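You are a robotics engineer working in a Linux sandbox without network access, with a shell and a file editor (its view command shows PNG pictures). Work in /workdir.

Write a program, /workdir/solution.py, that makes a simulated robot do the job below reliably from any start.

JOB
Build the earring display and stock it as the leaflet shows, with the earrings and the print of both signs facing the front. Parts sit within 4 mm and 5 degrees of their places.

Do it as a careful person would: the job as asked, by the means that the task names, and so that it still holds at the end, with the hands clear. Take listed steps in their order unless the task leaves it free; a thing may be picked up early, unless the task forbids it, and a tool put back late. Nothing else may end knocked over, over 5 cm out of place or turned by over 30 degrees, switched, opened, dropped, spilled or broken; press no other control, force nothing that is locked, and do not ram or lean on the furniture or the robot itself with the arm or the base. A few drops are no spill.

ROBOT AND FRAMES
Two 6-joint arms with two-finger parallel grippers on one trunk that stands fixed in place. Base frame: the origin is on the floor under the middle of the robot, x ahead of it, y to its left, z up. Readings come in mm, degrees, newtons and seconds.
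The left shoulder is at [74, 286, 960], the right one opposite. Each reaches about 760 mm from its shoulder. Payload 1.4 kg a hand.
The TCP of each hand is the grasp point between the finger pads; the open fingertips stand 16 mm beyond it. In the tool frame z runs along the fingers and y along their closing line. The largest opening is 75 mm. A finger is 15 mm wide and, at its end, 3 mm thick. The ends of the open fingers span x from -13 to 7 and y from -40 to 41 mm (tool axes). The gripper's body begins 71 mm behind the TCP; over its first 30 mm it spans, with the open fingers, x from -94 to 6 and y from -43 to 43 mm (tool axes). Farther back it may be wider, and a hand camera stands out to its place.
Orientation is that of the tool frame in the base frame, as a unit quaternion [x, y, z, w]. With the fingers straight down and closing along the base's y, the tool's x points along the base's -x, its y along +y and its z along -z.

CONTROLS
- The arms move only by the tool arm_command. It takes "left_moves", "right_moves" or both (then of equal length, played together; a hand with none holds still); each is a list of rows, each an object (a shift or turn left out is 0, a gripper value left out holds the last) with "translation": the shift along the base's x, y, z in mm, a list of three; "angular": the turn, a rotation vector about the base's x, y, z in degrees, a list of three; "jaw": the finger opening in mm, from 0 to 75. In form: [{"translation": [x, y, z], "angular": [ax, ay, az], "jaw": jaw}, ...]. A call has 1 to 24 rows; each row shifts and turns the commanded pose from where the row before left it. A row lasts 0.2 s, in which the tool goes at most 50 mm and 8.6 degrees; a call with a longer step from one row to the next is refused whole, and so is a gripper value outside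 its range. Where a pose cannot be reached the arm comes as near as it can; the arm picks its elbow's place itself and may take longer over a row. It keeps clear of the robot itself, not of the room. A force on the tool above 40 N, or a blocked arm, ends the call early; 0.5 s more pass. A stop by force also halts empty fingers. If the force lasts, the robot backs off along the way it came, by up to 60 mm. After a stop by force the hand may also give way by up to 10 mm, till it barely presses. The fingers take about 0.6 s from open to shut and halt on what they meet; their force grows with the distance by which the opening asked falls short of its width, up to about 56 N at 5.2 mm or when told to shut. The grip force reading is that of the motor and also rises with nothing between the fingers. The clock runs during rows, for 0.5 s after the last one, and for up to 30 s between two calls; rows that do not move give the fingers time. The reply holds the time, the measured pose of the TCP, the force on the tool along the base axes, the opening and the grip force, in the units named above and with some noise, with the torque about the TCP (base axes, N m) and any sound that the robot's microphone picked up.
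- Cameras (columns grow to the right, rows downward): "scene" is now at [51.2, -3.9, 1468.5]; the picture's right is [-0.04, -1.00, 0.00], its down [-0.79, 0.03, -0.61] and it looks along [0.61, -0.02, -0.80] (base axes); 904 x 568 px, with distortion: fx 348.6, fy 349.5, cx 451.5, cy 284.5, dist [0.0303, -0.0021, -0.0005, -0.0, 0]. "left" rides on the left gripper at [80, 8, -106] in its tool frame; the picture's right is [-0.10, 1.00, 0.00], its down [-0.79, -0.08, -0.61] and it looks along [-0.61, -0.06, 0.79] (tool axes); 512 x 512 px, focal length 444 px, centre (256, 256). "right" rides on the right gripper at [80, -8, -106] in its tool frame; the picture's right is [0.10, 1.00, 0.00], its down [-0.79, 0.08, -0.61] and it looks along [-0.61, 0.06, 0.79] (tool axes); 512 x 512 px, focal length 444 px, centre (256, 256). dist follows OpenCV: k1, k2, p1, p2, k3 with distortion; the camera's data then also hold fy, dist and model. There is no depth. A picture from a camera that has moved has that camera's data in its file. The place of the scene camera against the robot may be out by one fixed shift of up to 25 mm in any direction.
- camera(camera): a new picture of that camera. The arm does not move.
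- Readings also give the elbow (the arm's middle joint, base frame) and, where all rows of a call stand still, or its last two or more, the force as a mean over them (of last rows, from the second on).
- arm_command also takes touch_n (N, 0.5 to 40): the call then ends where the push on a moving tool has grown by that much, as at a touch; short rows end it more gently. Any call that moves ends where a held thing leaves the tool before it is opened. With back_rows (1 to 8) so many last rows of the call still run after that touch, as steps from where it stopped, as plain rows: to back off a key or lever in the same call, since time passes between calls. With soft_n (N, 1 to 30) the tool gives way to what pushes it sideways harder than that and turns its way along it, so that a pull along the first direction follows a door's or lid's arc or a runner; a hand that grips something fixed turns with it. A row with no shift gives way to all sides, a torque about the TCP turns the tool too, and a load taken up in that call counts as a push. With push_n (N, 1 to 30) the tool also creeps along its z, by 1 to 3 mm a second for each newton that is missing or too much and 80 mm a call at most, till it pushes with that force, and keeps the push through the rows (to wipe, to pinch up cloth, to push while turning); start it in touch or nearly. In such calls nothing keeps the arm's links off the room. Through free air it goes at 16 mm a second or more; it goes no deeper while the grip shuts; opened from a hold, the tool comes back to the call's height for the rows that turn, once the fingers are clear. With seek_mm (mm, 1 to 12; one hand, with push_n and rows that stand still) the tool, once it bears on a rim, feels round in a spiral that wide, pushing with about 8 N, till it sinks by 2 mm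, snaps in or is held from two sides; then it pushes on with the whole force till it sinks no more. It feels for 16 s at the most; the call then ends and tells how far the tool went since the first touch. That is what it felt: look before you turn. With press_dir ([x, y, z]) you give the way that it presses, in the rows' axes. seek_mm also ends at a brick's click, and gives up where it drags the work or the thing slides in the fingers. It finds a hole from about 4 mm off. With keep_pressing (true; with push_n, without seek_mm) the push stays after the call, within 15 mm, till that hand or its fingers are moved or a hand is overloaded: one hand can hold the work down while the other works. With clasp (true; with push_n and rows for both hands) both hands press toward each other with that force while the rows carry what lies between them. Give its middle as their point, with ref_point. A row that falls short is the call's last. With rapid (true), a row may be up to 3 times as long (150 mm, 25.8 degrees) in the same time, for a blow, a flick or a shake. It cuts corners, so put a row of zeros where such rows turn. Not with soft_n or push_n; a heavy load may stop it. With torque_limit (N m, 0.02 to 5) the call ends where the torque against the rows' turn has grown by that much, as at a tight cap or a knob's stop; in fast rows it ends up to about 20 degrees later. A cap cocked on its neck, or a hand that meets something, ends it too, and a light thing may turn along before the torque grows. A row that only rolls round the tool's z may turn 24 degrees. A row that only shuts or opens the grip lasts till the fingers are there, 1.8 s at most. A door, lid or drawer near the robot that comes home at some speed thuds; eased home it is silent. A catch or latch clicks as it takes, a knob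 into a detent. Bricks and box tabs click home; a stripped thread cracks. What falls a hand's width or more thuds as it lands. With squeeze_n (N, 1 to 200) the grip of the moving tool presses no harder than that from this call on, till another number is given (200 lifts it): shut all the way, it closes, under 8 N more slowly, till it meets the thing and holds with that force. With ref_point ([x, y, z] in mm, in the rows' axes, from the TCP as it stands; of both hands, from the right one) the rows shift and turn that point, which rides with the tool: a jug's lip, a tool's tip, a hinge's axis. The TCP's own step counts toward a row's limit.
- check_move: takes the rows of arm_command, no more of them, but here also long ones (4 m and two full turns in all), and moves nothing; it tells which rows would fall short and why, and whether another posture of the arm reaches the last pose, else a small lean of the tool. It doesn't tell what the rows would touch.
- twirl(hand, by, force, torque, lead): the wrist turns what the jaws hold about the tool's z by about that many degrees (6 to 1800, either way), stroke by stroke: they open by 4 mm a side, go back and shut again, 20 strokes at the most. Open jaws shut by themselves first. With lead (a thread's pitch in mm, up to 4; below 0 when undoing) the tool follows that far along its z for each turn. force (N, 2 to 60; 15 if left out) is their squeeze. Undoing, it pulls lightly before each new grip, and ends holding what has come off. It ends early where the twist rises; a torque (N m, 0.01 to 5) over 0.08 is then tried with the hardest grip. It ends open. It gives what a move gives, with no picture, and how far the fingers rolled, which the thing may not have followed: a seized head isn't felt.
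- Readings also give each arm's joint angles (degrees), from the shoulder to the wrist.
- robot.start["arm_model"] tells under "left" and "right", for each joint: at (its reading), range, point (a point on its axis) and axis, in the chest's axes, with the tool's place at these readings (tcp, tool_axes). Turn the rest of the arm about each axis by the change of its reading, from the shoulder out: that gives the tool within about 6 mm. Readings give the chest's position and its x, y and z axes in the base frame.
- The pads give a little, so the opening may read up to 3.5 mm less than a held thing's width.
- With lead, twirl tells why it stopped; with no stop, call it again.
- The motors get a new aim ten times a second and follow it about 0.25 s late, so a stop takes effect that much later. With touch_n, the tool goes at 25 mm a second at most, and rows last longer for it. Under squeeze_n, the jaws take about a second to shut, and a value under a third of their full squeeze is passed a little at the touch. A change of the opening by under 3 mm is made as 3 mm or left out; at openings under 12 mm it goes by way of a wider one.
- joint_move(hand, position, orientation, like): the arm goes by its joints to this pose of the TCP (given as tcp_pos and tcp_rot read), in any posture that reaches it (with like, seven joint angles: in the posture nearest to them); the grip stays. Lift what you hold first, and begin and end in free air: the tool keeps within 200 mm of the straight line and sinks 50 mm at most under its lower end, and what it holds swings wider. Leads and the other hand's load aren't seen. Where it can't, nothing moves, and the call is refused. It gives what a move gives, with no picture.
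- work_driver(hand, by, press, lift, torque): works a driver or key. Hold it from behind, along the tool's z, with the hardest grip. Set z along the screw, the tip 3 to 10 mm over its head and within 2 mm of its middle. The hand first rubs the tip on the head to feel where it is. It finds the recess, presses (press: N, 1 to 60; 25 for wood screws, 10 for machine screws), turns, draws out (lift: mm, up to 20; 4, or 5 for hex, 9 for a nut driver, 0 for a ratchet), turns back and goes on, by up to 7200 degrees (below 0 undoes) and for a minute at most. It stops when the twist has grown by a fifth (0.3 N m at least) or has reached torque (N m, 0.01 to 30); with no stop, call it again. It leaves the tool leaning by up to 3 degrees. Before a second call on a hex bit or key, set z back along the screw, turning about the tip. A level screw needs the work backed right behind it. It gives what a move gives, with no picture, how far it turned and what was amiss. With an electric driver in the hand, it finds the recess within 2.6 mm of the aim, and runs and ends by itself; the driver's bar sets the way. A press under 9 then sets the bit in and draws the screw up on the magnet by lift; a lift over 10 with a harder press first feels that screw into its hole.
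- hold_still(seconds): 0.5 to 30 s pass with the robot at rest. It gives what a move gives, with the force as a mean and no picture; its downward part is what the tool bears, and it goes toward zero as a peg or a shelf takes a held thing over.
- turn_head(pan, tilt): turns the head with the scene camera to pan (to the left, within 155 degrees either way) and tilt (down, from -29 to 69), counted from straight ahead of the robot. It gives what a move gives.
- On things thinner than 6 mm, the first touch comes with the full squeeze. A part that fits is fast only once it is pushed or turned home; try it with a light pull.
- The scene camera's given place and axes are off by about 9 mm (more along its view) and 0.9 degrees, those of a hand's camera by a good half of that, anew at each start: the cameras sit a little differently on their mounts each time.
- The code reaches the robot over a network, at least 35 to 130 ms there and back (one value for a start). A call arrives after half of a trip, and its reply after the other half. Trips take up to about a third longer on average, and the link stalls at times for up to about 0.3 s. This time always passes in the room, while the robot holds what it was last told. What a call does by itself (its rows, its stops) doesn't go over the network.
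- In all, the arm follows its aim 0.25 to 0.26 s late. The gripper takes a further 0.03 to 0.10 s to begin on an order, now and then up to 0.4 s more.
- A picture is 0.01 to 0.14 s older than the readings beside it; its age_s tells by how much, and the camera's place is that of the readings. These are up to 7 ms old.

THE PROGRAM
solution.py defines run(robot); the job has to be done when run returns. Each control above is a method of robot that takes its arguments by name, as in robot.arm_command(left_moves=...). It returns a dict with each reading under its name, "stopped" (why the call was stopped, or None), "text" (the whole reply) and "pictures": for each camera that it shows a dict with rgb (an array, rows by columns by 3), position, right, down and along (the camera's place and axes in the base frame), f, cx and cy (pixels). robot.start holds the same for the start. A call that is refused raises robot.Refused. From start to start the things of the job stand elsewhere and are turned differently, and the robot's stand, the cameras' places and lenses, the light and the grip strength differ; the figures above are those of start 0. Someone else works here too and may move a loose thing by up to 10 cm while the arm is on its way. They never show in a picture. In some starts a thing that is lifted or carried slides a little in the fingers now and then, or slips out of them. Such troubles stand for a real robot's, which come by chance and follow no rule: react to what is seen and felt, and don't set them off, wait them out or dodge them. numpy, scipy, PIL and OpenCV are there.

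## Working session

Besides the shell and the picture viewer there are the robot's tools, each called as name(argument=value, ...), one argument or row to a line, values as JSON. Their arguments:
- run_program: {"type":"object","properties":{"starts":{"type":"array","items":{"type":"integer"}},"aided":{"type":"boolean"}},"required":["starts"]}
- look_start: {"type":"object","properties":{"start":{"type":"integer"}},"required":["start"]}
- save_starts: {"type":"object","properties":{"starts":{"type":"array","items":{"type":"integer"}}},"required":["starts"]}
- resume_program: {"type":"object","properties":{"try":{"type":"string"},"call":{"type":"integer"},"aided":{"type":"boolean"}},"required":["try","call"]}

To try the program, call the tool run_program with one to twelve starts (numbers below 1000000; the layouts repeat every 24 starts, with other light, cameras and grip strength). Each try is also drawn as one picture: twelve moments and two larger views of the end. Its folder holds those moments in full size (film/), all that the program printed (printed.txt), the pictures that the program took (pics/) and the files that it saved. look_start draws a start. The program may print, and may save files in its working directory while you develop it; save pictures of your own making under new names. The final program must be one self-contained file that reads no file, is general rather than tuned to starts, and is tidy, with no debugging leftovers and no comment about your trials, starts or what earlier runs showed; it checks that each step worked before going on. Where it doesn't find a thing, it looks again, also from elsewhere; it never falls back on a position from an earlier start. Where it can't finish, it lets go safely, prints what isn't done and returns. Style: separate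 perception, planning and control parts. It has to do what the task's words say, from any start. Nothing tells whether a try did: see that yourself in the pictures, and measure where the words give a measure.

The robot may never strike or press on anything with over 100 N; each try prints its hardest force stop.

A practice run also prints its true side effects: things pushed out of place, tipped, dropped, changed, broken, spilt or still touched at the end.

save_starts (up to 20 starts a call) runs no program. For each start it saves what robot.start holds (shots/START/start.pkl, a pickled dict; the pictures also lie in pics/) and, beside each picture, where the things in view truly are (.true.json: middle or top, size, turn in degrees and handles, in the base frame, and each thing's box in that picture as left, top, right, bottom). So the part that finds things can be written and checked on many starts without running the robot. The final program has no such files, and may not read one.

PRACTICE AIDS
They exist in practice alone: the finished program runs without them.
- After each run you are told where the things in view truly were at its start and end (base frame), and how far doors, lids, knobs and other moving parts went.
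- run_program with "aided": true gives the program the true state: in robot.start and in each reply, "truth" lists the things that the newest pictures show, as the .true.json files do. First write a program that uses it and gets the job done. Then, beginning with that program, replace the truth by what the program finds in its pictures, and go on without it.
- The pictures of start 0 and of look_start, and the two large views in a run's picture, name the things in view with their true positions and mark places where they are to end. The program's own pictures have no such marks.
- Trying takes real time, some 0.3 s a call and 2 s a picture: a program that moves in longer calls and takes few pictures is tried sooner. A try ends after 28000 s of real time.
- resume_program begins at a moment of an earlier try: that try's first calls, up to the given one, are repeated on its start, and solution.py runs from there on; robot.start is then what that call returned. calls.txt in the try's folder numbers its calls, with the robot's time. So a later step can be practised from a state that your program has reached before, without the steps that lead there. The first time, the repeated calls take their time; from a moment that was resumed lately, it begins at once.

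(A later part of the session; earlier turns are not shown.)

View /tmp/sheet0.png

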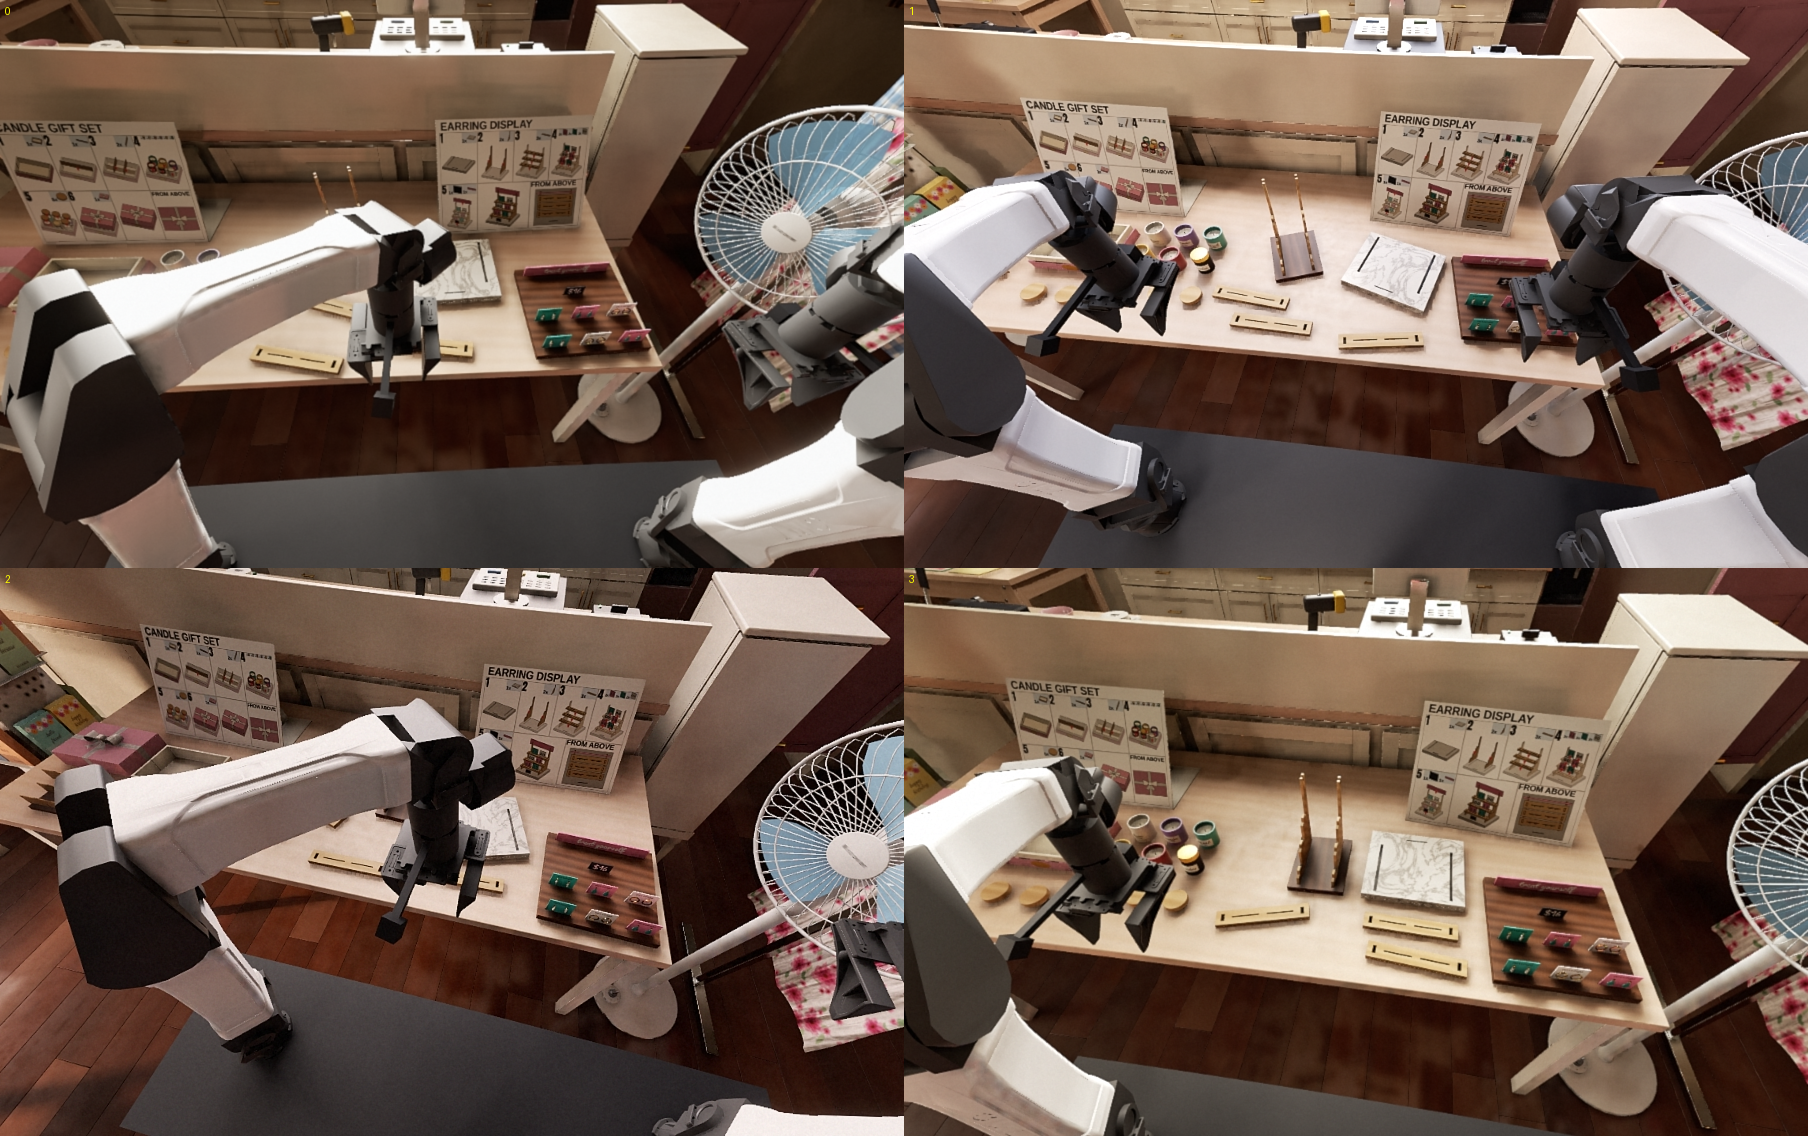

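View /tmp/sheet1.png

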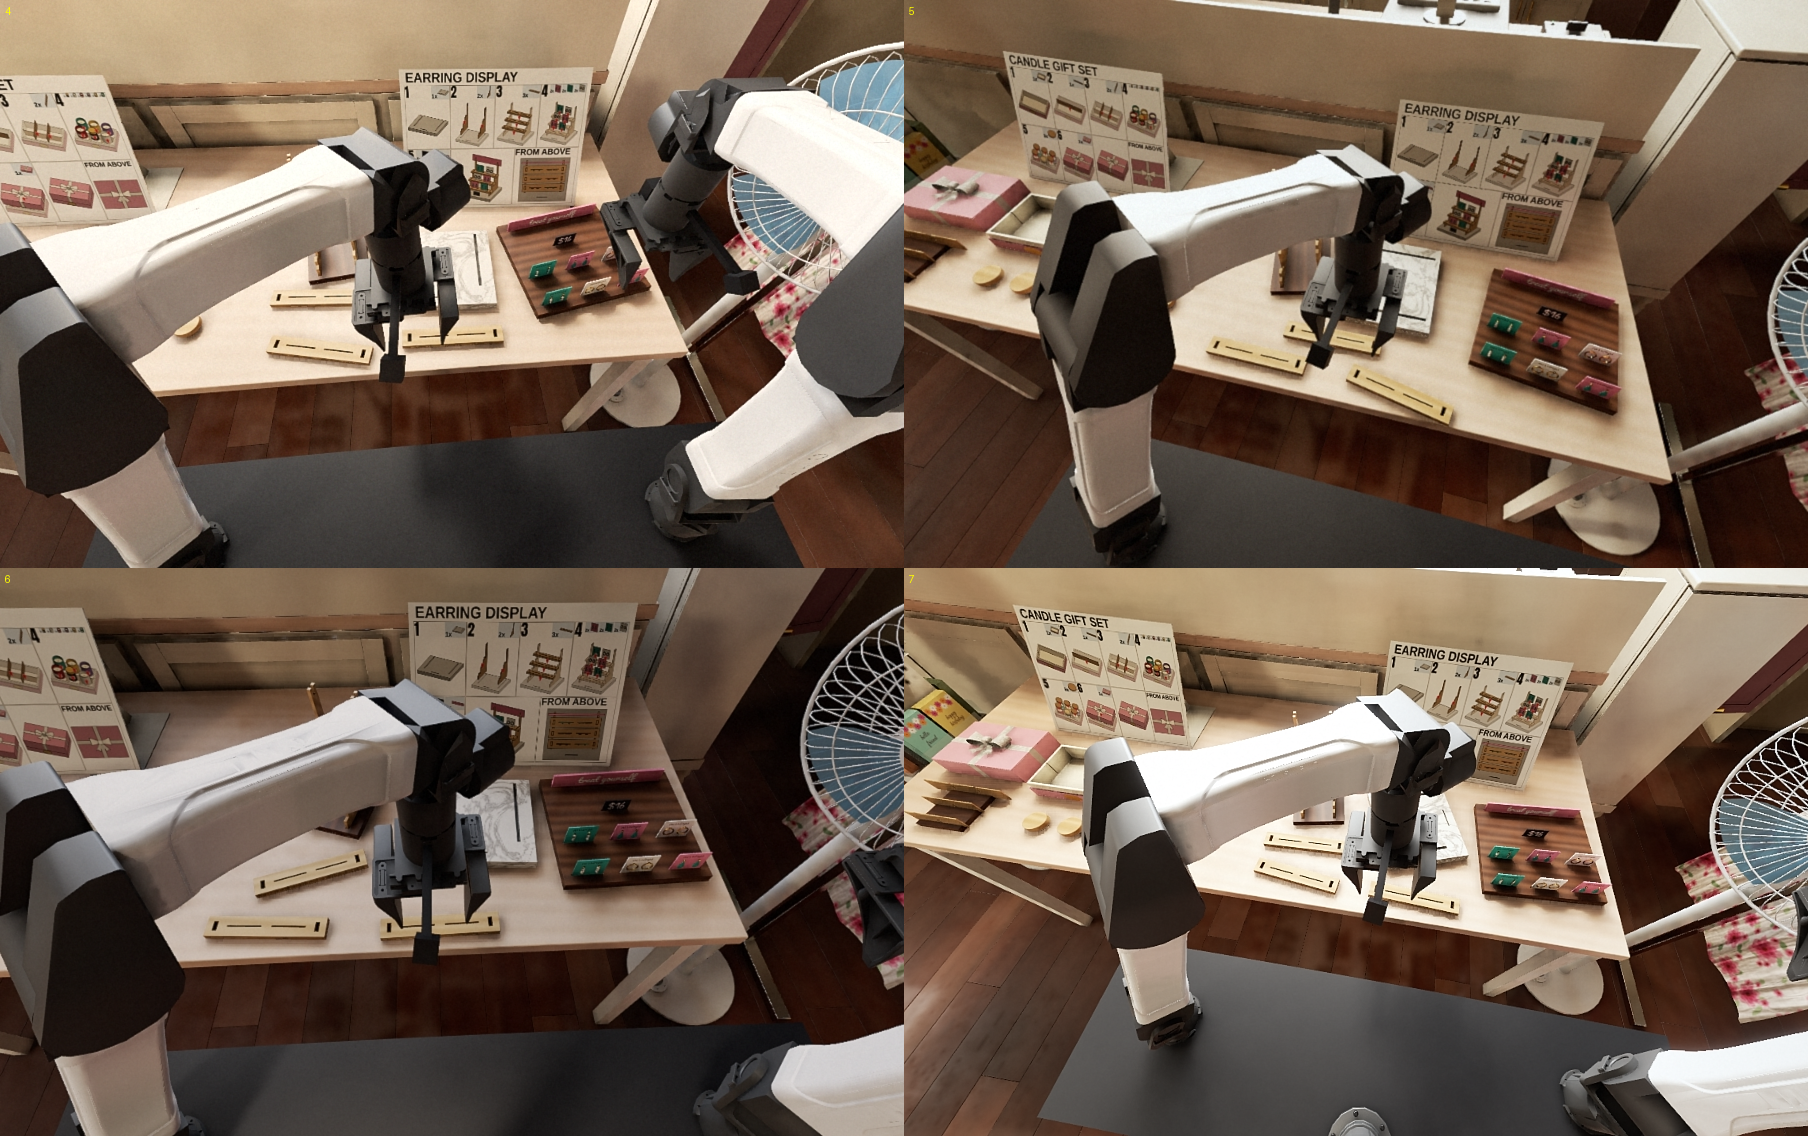

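View /tmp/sheet2.png

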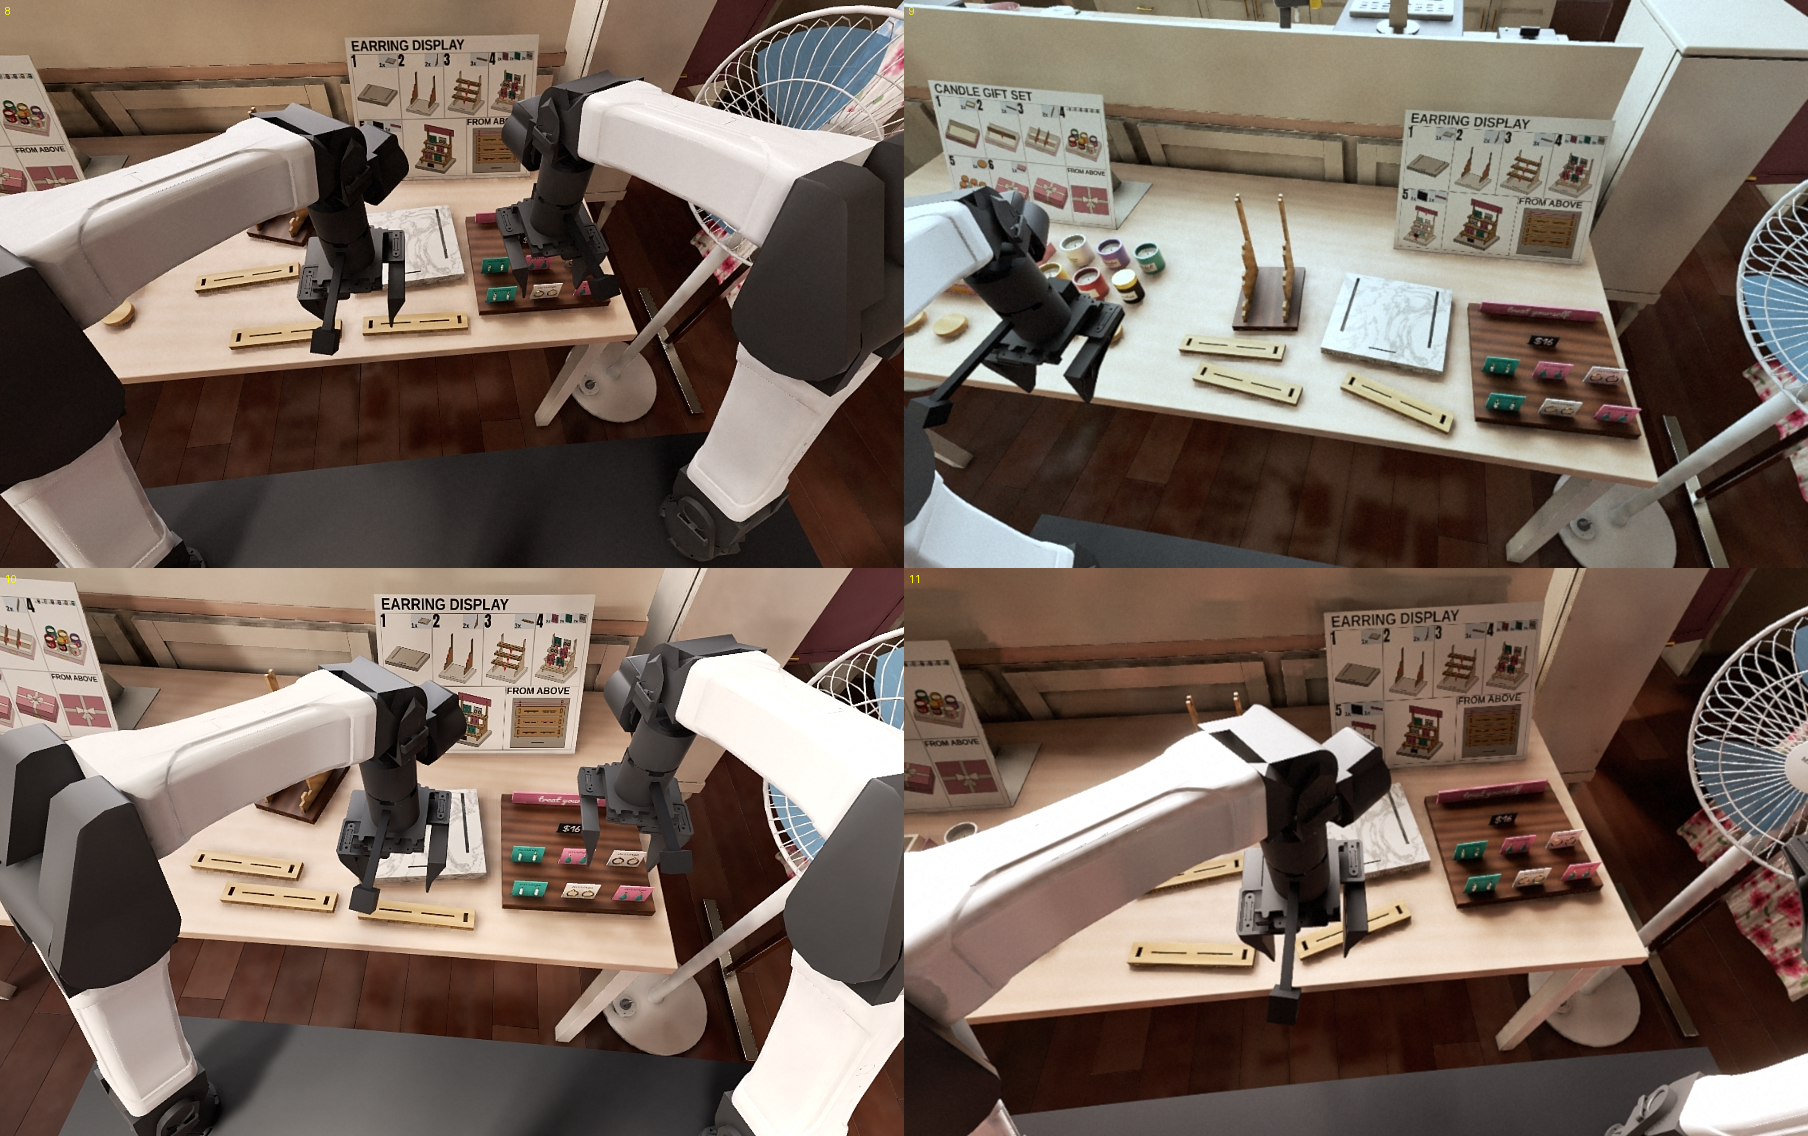

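View /tmp/sheet4.png

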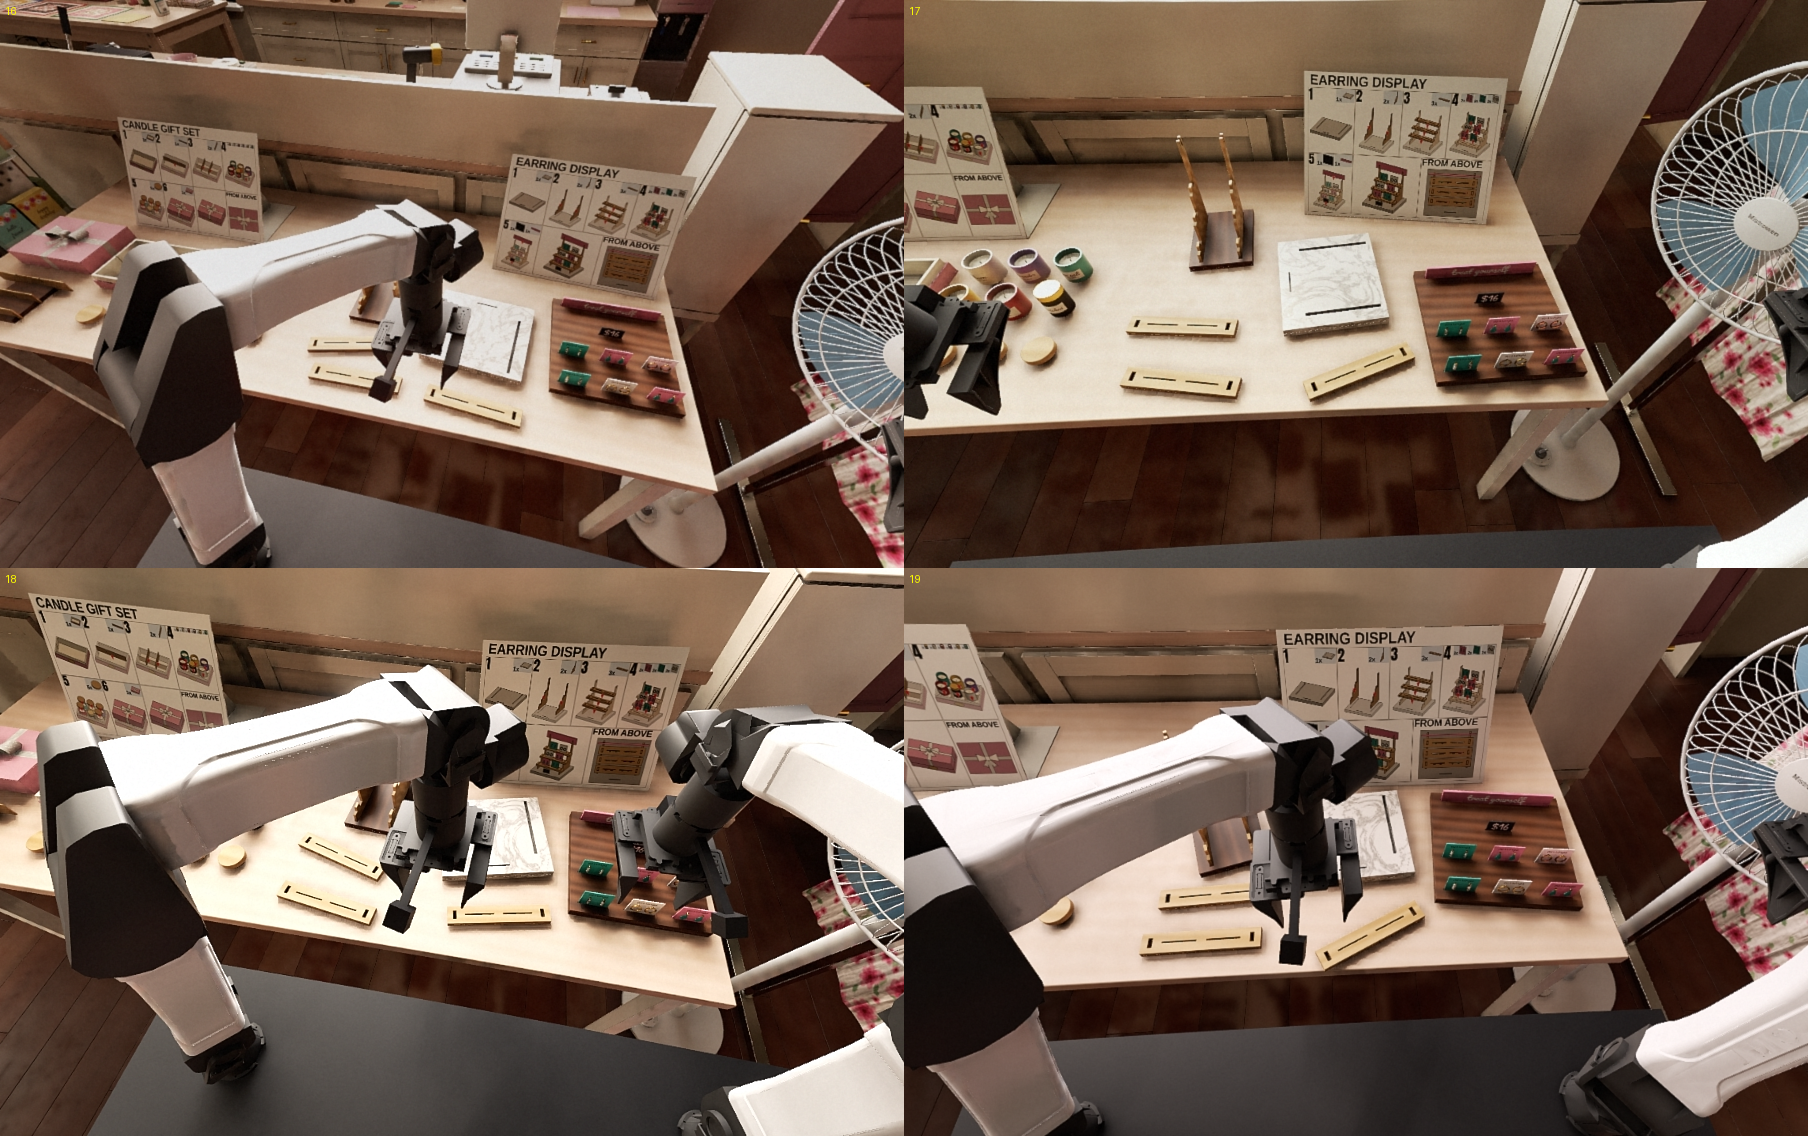

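look_start(
  start=17,
)

```text
time: 0.0
left_tcp_pos: [291.6, 421.2, 970.3]
left_tcp_rot: [-0.005, 1.0, 0.009, 0.003]
left_force: [-0.2, -0.8, 1.1]
left_torque: [-0.01, 0.01, 0.02]
left_opening: 74.9
left_gripper_force: 0.0
left_joint angles: [-23.5, 5.7, 0.0, 100.8, 72.8, 90.8, -22.9]
left_elbow: [102.2, 318.1, 1223.0]
right_tcp_pos: [279.4, -570.7, 961.8]
right_tcp_rot: [0.002, 1.0, -0.007, 0.001]
right_force: [-0.2, -0.1, -0.2]
right_torque: [-0.04, -0.01, 0.0]
right_opening: 74.9
right_gripper_force: 0.1
right_joint angles: [-45.6, 23.0, 0.0, 81.0, 75.4, 90.5, -45.4]
right_elbow: [146.1, -388.1, 1202.9]
chest position: [-0.0, -0.1, 960.0]
chest axes: [[1.0, -0.0004, 0.0], [0.0004, 1.0, 0.0], [0.0, 0.0, 1.0]]
head pan, tilt: [-2.2, 50.7]
pictures: runs/003_start17/pics/000_scene.png, runs/003_start17/pics/000_right.png, runs/003_start17/pics/000_left.png
```

View /workdir/runs/003_start17/pics/000_scene.png

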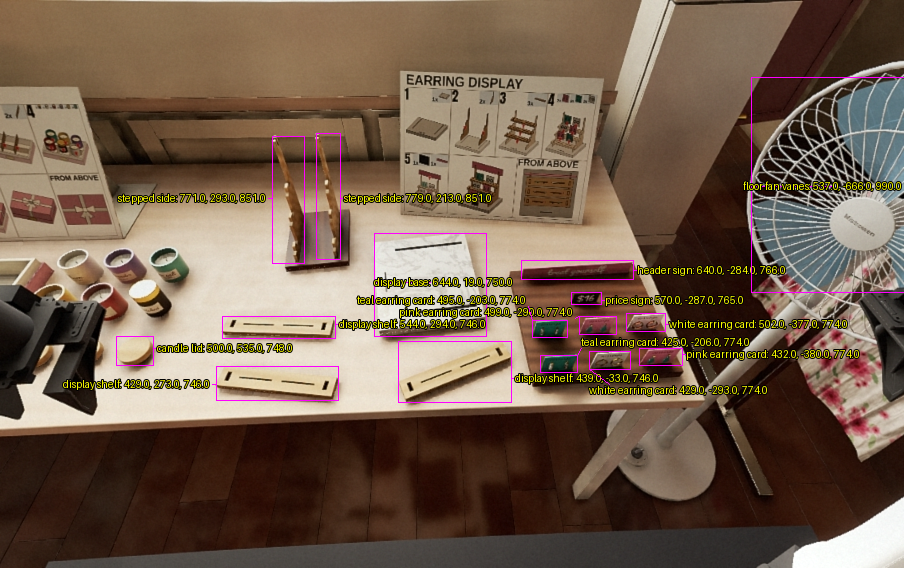

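```bash
cd /workdir; python3 -c "
from PIL import Image, ImageDraw
import pickle, numpy as np
def proj(p,X):
    d=np.array(X)-p['position']; z=d@p['along']
    return p['cx']+p['f']*(d@p['right'])/z, p['cy']+p['f']*(d@p['down'])/z
import json
W=Image.new('RGB',(300*6,260*4))
for s in range(24):
    d=pickle.load(open(f'shots/{s}/start.pkl','rb'))
    p=d['pictures']['scene']
    t=json.load(open(f'shots/{s}/pics/000_scene.true.json'))['things']
    fan=[x for x in t if 'fan' in x['name']]
    im=Image.fromarray(p['rgb'])
    if fan:
        c=fan[0]['centre']; X=[c[0]+330,c[1]+520,900]
    else: X=[840,-170,900]
    u,v=proj(p,X)
    W.paste(im.crop((int(u-150),int(v-130),int(u+150),int(v+130))),((s%6)*300,(s//6)*260))
W.save('/tmp/leaves.png')
"
```

```text
(no output)
```

View /tmp/leaves.png

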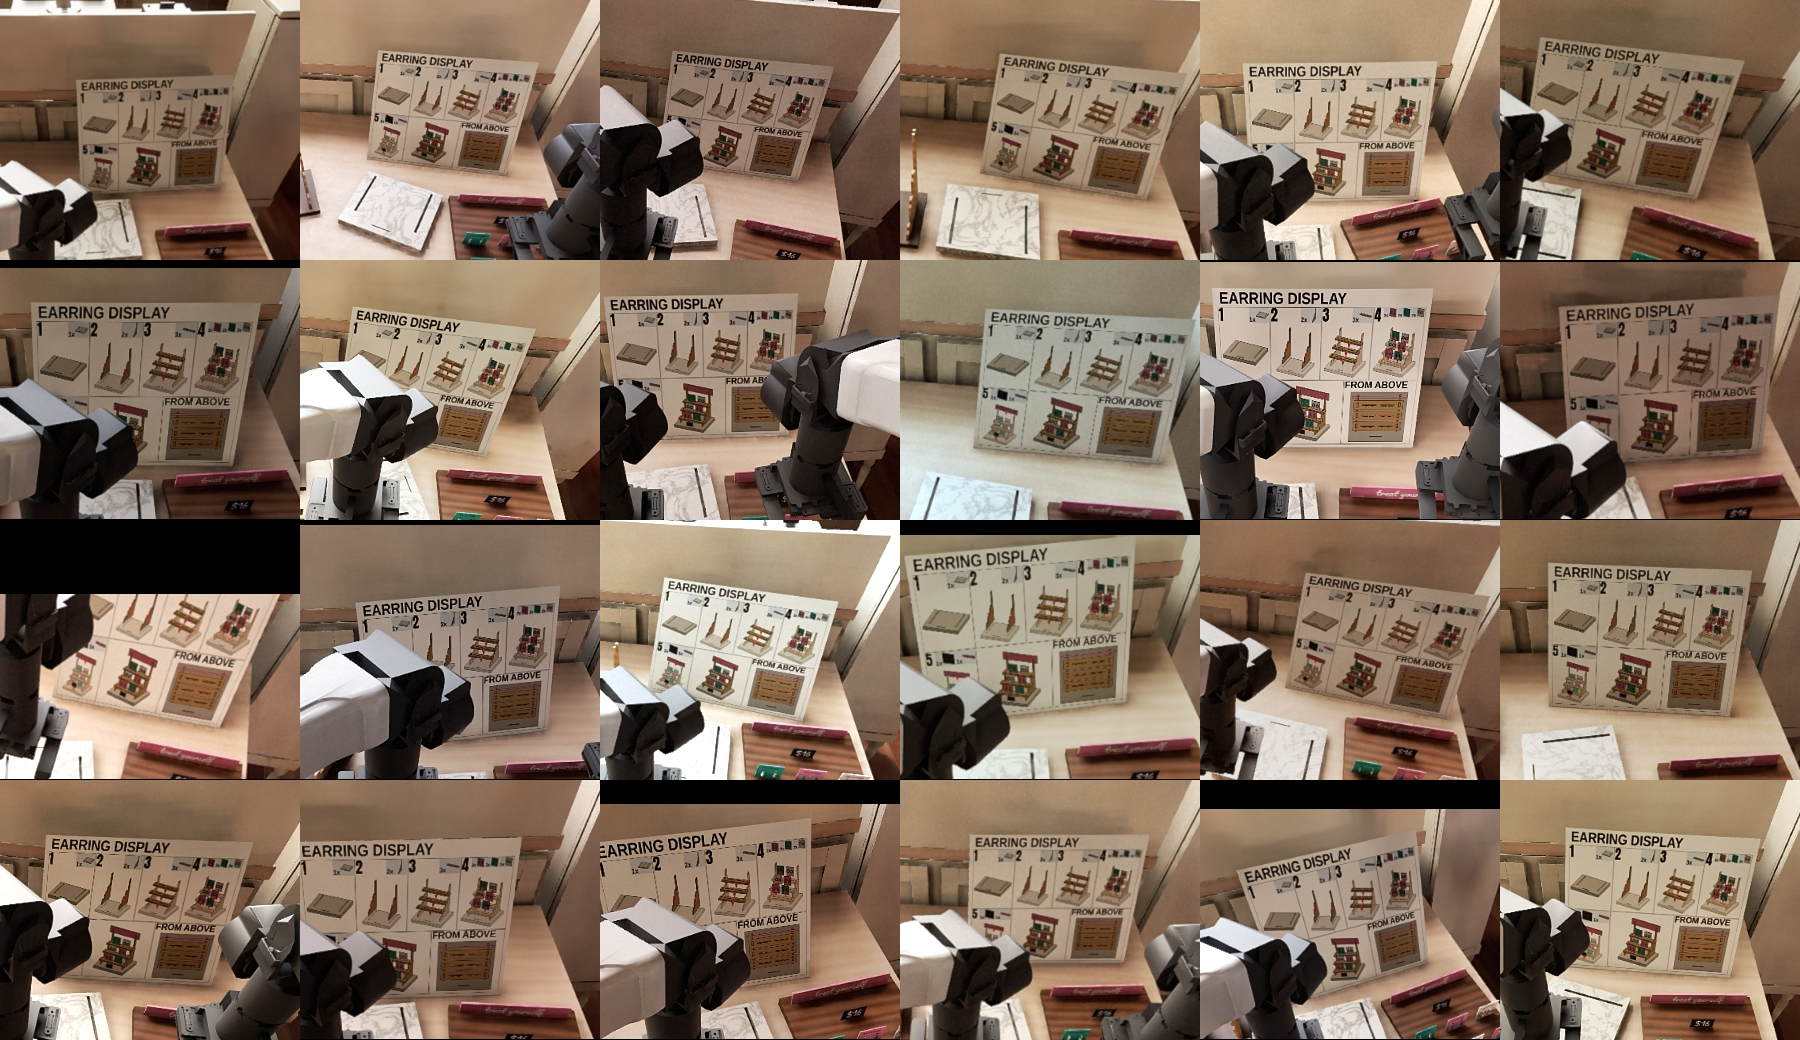

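```bash
mkdir -p /workdir/dev && cd /workdir/dev && cat > kin0.py <<'EOF'
import numpy as np, pickle
from scipy.spatial.transform import Rotation as Rot
class Chain:
    def __init__(s, m, chest):
        idx=[0,1,3,4,5,6]
        s.at=np.radians(np.array(m['at'])[idx]); s.rng=np.radians(np.array(m['range'])[idx])
        s.p=np.array(m['point'])[idx]+chest; s.a=np.array(m['axis'])[idx]; s.a/=np.linalg.norm(s.a,axis=1)[:,None]
        s.t=np.array(m['tcp'])+chest; s.R=Rot.from_matrix(np.array(m['tool_axes']).T).as_matrix()
    def fk(s,q,full=False):
        R=np.eye(3);t=np.zeros(3);P=[];A=[]
        for i in range(6):
            P.append(R@s.p[i]+t);A.append(R@s.a[i])
            r=Rot.from_rotvec(s.a[i]*(q[i]-s.at[i])).as_matrix()
            t=t+R@(s.p[i]-r@s.p[i]);R=R@r
        if full: return R@s.t+t,R@s.R,np.array(P),np.array(A)
        return R@s.t+t,R@s.R
if __name__=='__main__':
    np.set_printoptions(precision=2,suppress=True)
    for st in (0,1,5):
        d=pickle.load(open(f'../shots/{st}/start.pkl','rb'))
        for h in ('left','right'):
            c=Chain(d['arm_model'][h],np.array(d['chest position']))
            t,R,P,A=c.fk(np.radians([0,0,90,0,90,0]),True)
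            print(h,t,'\n',R,'\n',np.hstack([P,A]))
EOF
python3 kin0.py; for s in 0 1 2 3 4 5 6 7; do python3 -c "
import json
for c in ('scene','left','right'):
    p=json.load(open('/workdir/shots/$s/pics/000_%s.json'%c)); print(c,p['f'],p['cx'],p['cy'],p.get('dist'),p['position'] if c=='scene' else '',end=' | ')
print()"; done
```

```text
left [ 565.28  299.9  1240.08] 
 [[-0. -0.  1.]
 [-0.  1.  0.]
 [-1. -0. -0.]] 
 [[  60.    299.9   919.3     0.      0.     -1.  ]
 [  80.01  299.88  960.2     0.      1.      0.  ]
 [  80.07  299.86 1224.2     0.      1.     -0.  ]
 [ 325.04  299.85 1284.15    0.      1.     -0.  ]
 [ 399.02  299.88 1323.63    0.      0.      1.  ]
 [ 434.35  299.9  1284.1    -1.      0.      0.  ]]
right [ 565.32 -300.08 1240.25] 
 [[-0. -0.  1.]
 [ 0.  1.  0.]
 [-1.  0. -0.]] 
 [[  60.   -300.1   919.3     0.      0.      1.  ]
 [  80.03 -300.09  960.2    -0.      1.      0.  ]
 [  80.04 -300.05 1224.2    -0.      1.      0.  ]
 [ 325.   -300.13 1284.21   -0.      1.     -0.  ]
 [ 399.05 -300.11 1323.66    0.      0.     -1.  ]
 [ 434.3  -300.09 1284.25    1.      0.     -0.  ]]
left [ 565.17  299.97 1239.83] 
 [[ 0.  0.  1.]
 [ 0.  1. -0.]
 [-1.  0.  0.]] 
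 [[  60.    300.    918.9     0.      0.     -1.  ]
 [  79.97  299.97  959.8     0.      1.      0.  ]
 [  80.03  299.98 1223.79    0.      1.     -0.  ]
 [ 324.97  299.94 1283.75    0.      1.      0.  ]
 [ 398.93  299.96 1323.25   -0.      0.      1.  ]
 [ 434.17  300.03 1283.78   -1.      0.     -0.  ]]
right [ 565.23 -300.05 1239.86] 
 [[-0.  0.  1.]
 [-0.  1. -0.]
 [-1. -0. -0.]] 
 [[  60.   -300.    918.9     0.      0.      1.  ]
 [  80.   -299.93  959.8     0.      1.      0.  ]
 [  79.97 -299.96 1223.78    0.      1.      0.  ]
 [ 324.96 -299.94 1283.81    0.      1.     -0.  ]
 [ 398.95 -300.05 1323.37    0.     -0.     -1.  ]
 [ 434.27 -299.97 1283.82    1.     -0.     -0.  ]]
left [ 565.39  299.98 1240.26] 
 [[ 0.  0.  1.]
 [ 0.  1. -0.]
 [-1.  0.  0.]] 
 [[  60.1   300.    919.3     0.      0.     -1.  ]
 [  80.16  299.97  960.2    -0.      1.      0.  ]
 [  80.04  300.   1224.15   -0.      1.      0.  ]
 [ 325.03  299.97 1284.2    -0.      1.      0.  ]
 [ 399.03  300.03 1323.74   -0.     -0.      1.  ]
 [ 434.33  300.   1284.2    -1.     -0.     -0.  ]]
right [ 565.4  -299.95 1240.23] 
 [[-0. -0.  1.]
 [ 0.  1.  0.]
 [-1.  0. -0.]] 
 [[  60.1  -300.    919.3     0.      0.      1.  ]
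 [  80.1  -300.03  960.2    -0.      1.      0.  ]
 [  80.1  -299.93 1224.17   -0.      1.      0.  ]
 [ 325.05 -299.95 1284.22   -0.      1.      0.  ]
 [ 399.14 -299.99 1323.77   -0.     -0.     -1.  ]
 [ 434.35 -300.   1284.22    1.      0.     -0.  ]]
scene 348.6 451.5 284.5 [0.0303, -0.0021, -0.0005, -0.0, 0] [51.2, -3.9, 1468.5] | left 444.4 256.0 256.0 None  | right 444.4 256.0 256.0 None  | 
scene 331.5 451.5 284.5 [0.0303, -0.0021, -0.0005, -0.0, 0] [51.1, 11.3, 1469.0] | left 444.4 256.0 256.0 None  | right 444.4 256.0 256.0 None  | 
scene 335.7 451.5 284.5 [0.0303, -0.0021, -0.0005, -0.0, 0] [46.5, 21.5, 1465.8] | left 444.4 256.0 256.0 None  | right 444.4 256.0 256.0 None  | 
scene 390.2 451.5 284.5 [0.0303, -0.0021, -0.0005, -0.0, 0] [56.7, 13.6, 1476.2] | left 444.4 256.0 256.0 None  | right 444.4 256.0 256.0 None  | 
scene 391.3 451.5 284.5 [0.0303, -0.0021, -0.0005, -0.0, 0] [45.3, -7.1, 1462.4] | left 444.4 256.0 256.0 None  | right 444.4 256.0 256.0 None  | 
scene 398.4 451.5 284.5 [0.0303, -0.0021, -0.0005, -0.0, 0] [49.8, 23.1, 1469.9] | left 444.4 256.0 256.0 None  | right 444.4 256.0 256.0 None  | 
scene 443.9 451.5 284.5 [0.0303, -0.0021, -0.0005, -0.0, 0] [46.0, -4.4, 1463.0] | left 444.4 256.0 256.0 None  | right 444.4 256.0 256.0 None  | 
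scene 335.8 451.5 284.5 [0.0303, -0.0021, -0.0005, -0.0, 0] [41.1, 15.0, 1459.4] | left 444.4 256.0 256.0 None  | right 444.4 256.0 256.0 None  | 
```

```bash
cd /workdir/dev && cat > xlib.py <<'EOF'
import numpy as np, pickle, time, os
from scipy.spatial.transform import Rotation as Rot
np.set_printoptions(precision=2,suppress=True,linewidth=200)
DOWN=np.diag([-1.,1.,-1.])
def rot(ax,deg): return Rot.from_euler(ax,deg,degrees=True).as_matrix()
def tool(yaw=0,tilt=0,roll=0):
    """fingers lean by tilt toward heading yaw; roll about own z"""
    return rot('z',yaw)@rot('y',-tilt)@DOWN@rot('z',roll)
SIDE={'left':1,'right':-1}
def ik(hand,p,R):
    w2=p-44*R[:,0]-166.3*R[:,2]-np.array([60,300*SIDE[hand],960.])
    a=np.arctan2(w2[1],w2[0]); e=np.array([np.cos(a),np.sin(a),0]); n=np.array([-np.sin(a),np.cos(a),0])
    z=R[:,2]; pitch=np.arctan2(z@e,z[2])%(2*np.pi)   # from up, toward outward
    u=np.sin(pitch)*e+np.cos(pitch)*np.array([0,0,1.])
    yw=np.arcsin(np.clip(z@n,-1,1))
    r=w2@e-74*np.sin(pitch)-20; h=w2[2]-74*np.cos(pitch)
    d=np.hypot(r,h); L1,L2=264.,252.24
    c=(d*d-L1*L1-L2*L2)/(2*L1*L2)
    bend=np.arccos(np.clip(c,-1,1))
    q2=np.arctan2(r,h)-np.arctan2(L2*np.sin(bend),L1+L2*np.cos(bend))
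    q4=bend+np.radians(13.76)
    q5=pitch-q2-q4
    x0=np.cross(n,u); y0=np.cross(z,x0)
    ro=np.arctan2(R[:,0]@y0,R[:,0]@x0)
    s=SIDE[hand]
    q=np.degrees([-s*a,q2,0,q4,q5,np.pi/2+s*yw,-s*ro])
    return q,d
def margin(hand,p,R):
    q,d=ik(hand,p,R)
    return min(88-abs(q[4]),88-abs(q[5]-90),118-abs(q[6]),118-q[1],q[1]+88,175-q[3],(516-d)/2)
class X:
    def __init__(s,robot):
        s.r=robot; s.last=robot.start; s.n=0; s.log=[]
        s.cmd={h:s.pose(h) for h in SIDE}
    def pose(s,h): return np.array(s.last[h+'_tcp_pos'],float),Rot.from_quat(s.last[h+'_tcp_rot']).as_matrix()
    def note(s,name,r):
        s.last={**s.last,**r}; s.n+=1
        s.log.append((name,{k:v for k,v in r.items() if k!='text'},{h:s.cmd[h] for h in SIDE}))
        return r
    def rows(s,h,p,R,n,jaw=None):
        p0,R0=s.cmd[h]; dp=(p-p0)/n; dr=Rot.from_matrix(R@R0.T).as_rotvec(degrees=True)/n
        rows=[{'translation':dp.tolist(),'angular':dr.tolist()} for _ in range(n)]
        if jaw is not None:
            for r in rows: r['jaw']=jaw
        return rows
    def move(s,h,p=None,R=None,jaw=None,step=35,astep=7,still=0,quiet=False,**kw):
        p0,R0=s.cmd[h]; p=p0 if p is None else np.array(p,float); R=R0 if R is None else R
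        n=int(max(1,np.ceil(np.linalg.norm(p-p0)/step),np.ceil(np.degrees(Rot.from_matrix(R@R0.T).magnitude())/astep)))
        rows=s.rows(h,p,R,n,jaw)+[{} if jaw is None else {'jaw':jaw}]*still
        s.cmd[h]=(p,R)
        for i in range(0,len(rows),24):
            t=time.time()
            r=s.note('move',s.r.arm_command(**{h+'_moves':rows[i:i+24]},**kw))
        pm,Rm=s.pose(h)
        if not quiet: print(s.n,h,'t=%.1f'%r['time'],'cmd',p,'err',pm-p,Rot.from_matrix(Rm@R.T).as_rotvec(degrees=True),'F',r[h+'_force'],'open',r[h+'_opening'],r[h+'_gripper_force'],'stop',r['stopped'],'pics',list(r.get('pictures',{})),'m %.0f'%margin(h,p,R),'real %.1f'%(time.time()-t))
        return r
    def pic(s,c,tag=''):
        r=s.note('pic:'+c+':'+tag,s.r.camera(camera=c)); return r['pictures'][c]
    def save(s,name='log.pkl'): pickle.dump(s.log,open(name,'wb'))
CAMP={'left':np.array([80,8,-106.]),'right':np.array([80,-8,-106.])}
def camR(h):
    s=SIDE[h]
    return Rot.from_matrix(np.array([[-0.10*s,1,0],[-0.79,-0.08*s,-0.61],[-0.61,-0.06*s,0.79]]).T).as_matrix()
def look(h,target,yaw,down,dist,spin=0):
    """tool pose so that the camera looks at target along heading yaw, 'down' degrees under level"""
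    Rt=tool(yaw,90-down-37.6,0)
    al=Rt@camR(h)[:,2]
    Rt=Rot.from_rotvec(al*np.radians(spin)).as_matrix()@Rt
    c=np.array(target,float)-al*dist
    return c-Rt@CAMP[h],Rt
EOF
cat > t0.py <<'EOF'
from xlib import *
for st in (0,2,17):
    d=pickle.load(open(f'../shots/{st}/start.pkl','rb'))
    for h in SIDE:
        print(ik(h,np.array(d[h+'_tcp_pos']),Rot.from_quat(d[h+'_tcp_rot']).as_matrix())[0],d[h+'_joint angles'])
for nm,h,a in [('leaf','right',([880,-130,880],10,25,330)),('base','right',([644,19,760],30,55,300)),('side','left',([775,250,850],-10,30,300)),('shelf','left',([429,273,750],0,65,200)),('cards','right',([470,-290,780],0,55,220))]:
    p,R=look(h,*a); print(nm,p,ik(h,p,R),margin(h,p,R))
EOF
python3 t0.py
```

```text
[44.73 18.08  0.   87.76 73.51 90.32 44.5 ] [44.7, 18.0, 0.0, 87.9, 73.4, 90.4, 44.5]
[-47.27   4.57   0.   104.78  70.38  90.72 -47.28] [-47.3, 4.5, 0.0, 104.9, 70.3, 90.7, -47.3]
[40.82 10.87  0.   82.96 85.98 90.31 40.48] [40.8, 10.9, 0.0, 83.0, 86.0, 90.3, 40.5]
[-38.23   4.36   0.    96.78  78.49  90.29 -37.89] [-38.2, 4.3, 0.0, 96.9, 78.4, 90.4, -37.9]
[-23.37   5.71   0.   100.75  72.82  90.81 -22.8 ] [-23.5, 5.7, 0.0, 100.8, 72.8, 90.8, -22.9]
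[-45.59  22.93   0.    81.05  75.37  90.48 -45.36] [-45.6, 23.0, 0.0, 81.0, 75.4, 90.5, -45.4]
leaf [ 706.21 -172.73  962.26] (array([11.21, 67.42,  0.  , 13.76, 71.43, 90.56,  1.07]), np.float64(614.2042037092717)) -49.10210185463586
base [565.59 -37.93 895.98] (array([27.62, 73.93,  0.  , 13.76, 94.9 , 90.11, -2.38]), np.float64(628.8423633386706)) -56.42118166933528
side [634.15 285.09 932.51] (array([ 1.14, 67.23,  0.  , 13.76, 76.85, 86.63, -8.2 ]), np.float64(546.6018293695563)) -15.30091468477815
shelf [399.79 277.06 810.13] (array([ 3.13, 45.6 ,  0.  , 83.94, 63.05, 89.32,  3.06]), np.float64(422.4726774524054)) 24.951563558855838
cards [ 419.36 -295.27  850.51] (array([ 0.66, 36.34,  0.  , 86.9 , 59.37, 89.97,  0.66]), np.float64(414.6757076487664)) 28.63485609430704
```

```bash
cd /workdir/dev && cat > e1.py <<'EOF'
def run(robot):
    x=X(robot)
    print(robot.start.keys())
    def go(h,*a,**k):
        p,R=look(h,*a,**k)
        if margin(h,p,R)<2: print('skip',a,margin(h,p,R)); return
        x.move(h,p,R); x.pic(h)
    x.move('left'); x.move('left')
    x.move('left',[250,400,1000],tool(0,10))
    x.pic('scene')
    go('right',[760,-190,900],5,15,330)
    go('right',[760,-250,820],5,25,280)
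    go('right',[760,-170,820],5,25,260)
    go('right',[534,-33,760],25,55,330)
    go('right',[534,-33,760],35,50,260)
    go('right',[560,-335,770],0,45,240)
    go('right',[600,-339,770],0,35,220)
    go('right',[430,-325,780],0,45,240)
    x.move('right',[400,-340,920],tool(0,0,90))
    x.move('right',[460,-340,860],tool(0,0,90)); x.pic('right')
    x.move('right',[390,-300,850],tool(0,0,90)); x.pic('right')
    x.move('right',[400,-340,940],tool(0,0,0))
    go('right',[560,200,860],75,20,400)
    go('right',[560,200,860],80,20,330)
    go('right',[560,200,790],80,25,280)
    x.move('right',[300,-340,990],tool(0,0,0))
    go('left',[560,200,860],-10,25,380)
    go('left',[560,200,950],-10,30,220)
    go('left',[418,212,750],0,70,260)
    go('left',[418,212,750],0,60,190)
    x.pic('scene')
    x.save()
EOF
cat xlib.py e1.py > ../solution.py; python3 - <<'EOF'
from xlib import *
for h,a in [('right',([760,-190,900],5,15,330)),('right',([760,-250,820],5,25,280)),('right',([760,-170,820],5,25,260)),('right',([534,-33,760],25,55,330)),('right',([534,-33,760],35,50,260)),('right',([560,-335,770],0,45,240)),('right',([600,-339,770],0,35,220)),('right',([560,200,860],75,20,400)),('right',([560,200,860],80,20,330)),('right',([560,200,790],80,25,280)),('left',([560,200,860],-10,25,380)),('left',([560,200,950],-10,30,220)),('left',([418,212,750],0,70,260))]:
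    p,R=look(h,*a); print(a,p,margin(h,p,R))
EOF
```

```text
([760, -190, 900], 5, 15, 330) [ 571.62 -218.43  950.  ] 38.232810269395344
([760, -250, 820], 5, 25, 280) [ 627.92 -270.48  881.12] 7.168249688069068
([760, -170, 820], 5, 25, 260) [ 645.83 -187.7   872.66] -5.051238600868658
([534, -33, 760], 25, 55, 330) [436.15 -91.76 920.53] -1.9021517090123155
([534, -33, 760], 35, 50, 260) [471.05 -86.45 856.44] 9.744797050923893
([560, -335, 770], 0, 45, 240) [ 483.78 -341.48  844.78] 34.851713614713596
([600, -339, 770], 0, 35, 220) [ 528.3  -344.27  818.94] 41.65227057096911
([560, 200, 860], 75, 20, 400) [510.69 -46.32 950.36] 13.904426575551469
([560, 200, 860], 80, 20, 330) [539.59  15.68 926.38] -7.455766777004442
([560, 200, 790], 80, 25, 280) [545.59  67.12 851.12] -17.87706496248353
([560, 200, 860], -10, 25, 380) [342.21 253.55 963.41] 43.887994863786695
([560, 200, 950], -10, 30, 220) [486.37 218.33 992.5 ] 26.65909442859182
([418, 212, 750], 0, 70, 260) [373.72 219.68 868.75] 11.411703972912917
```

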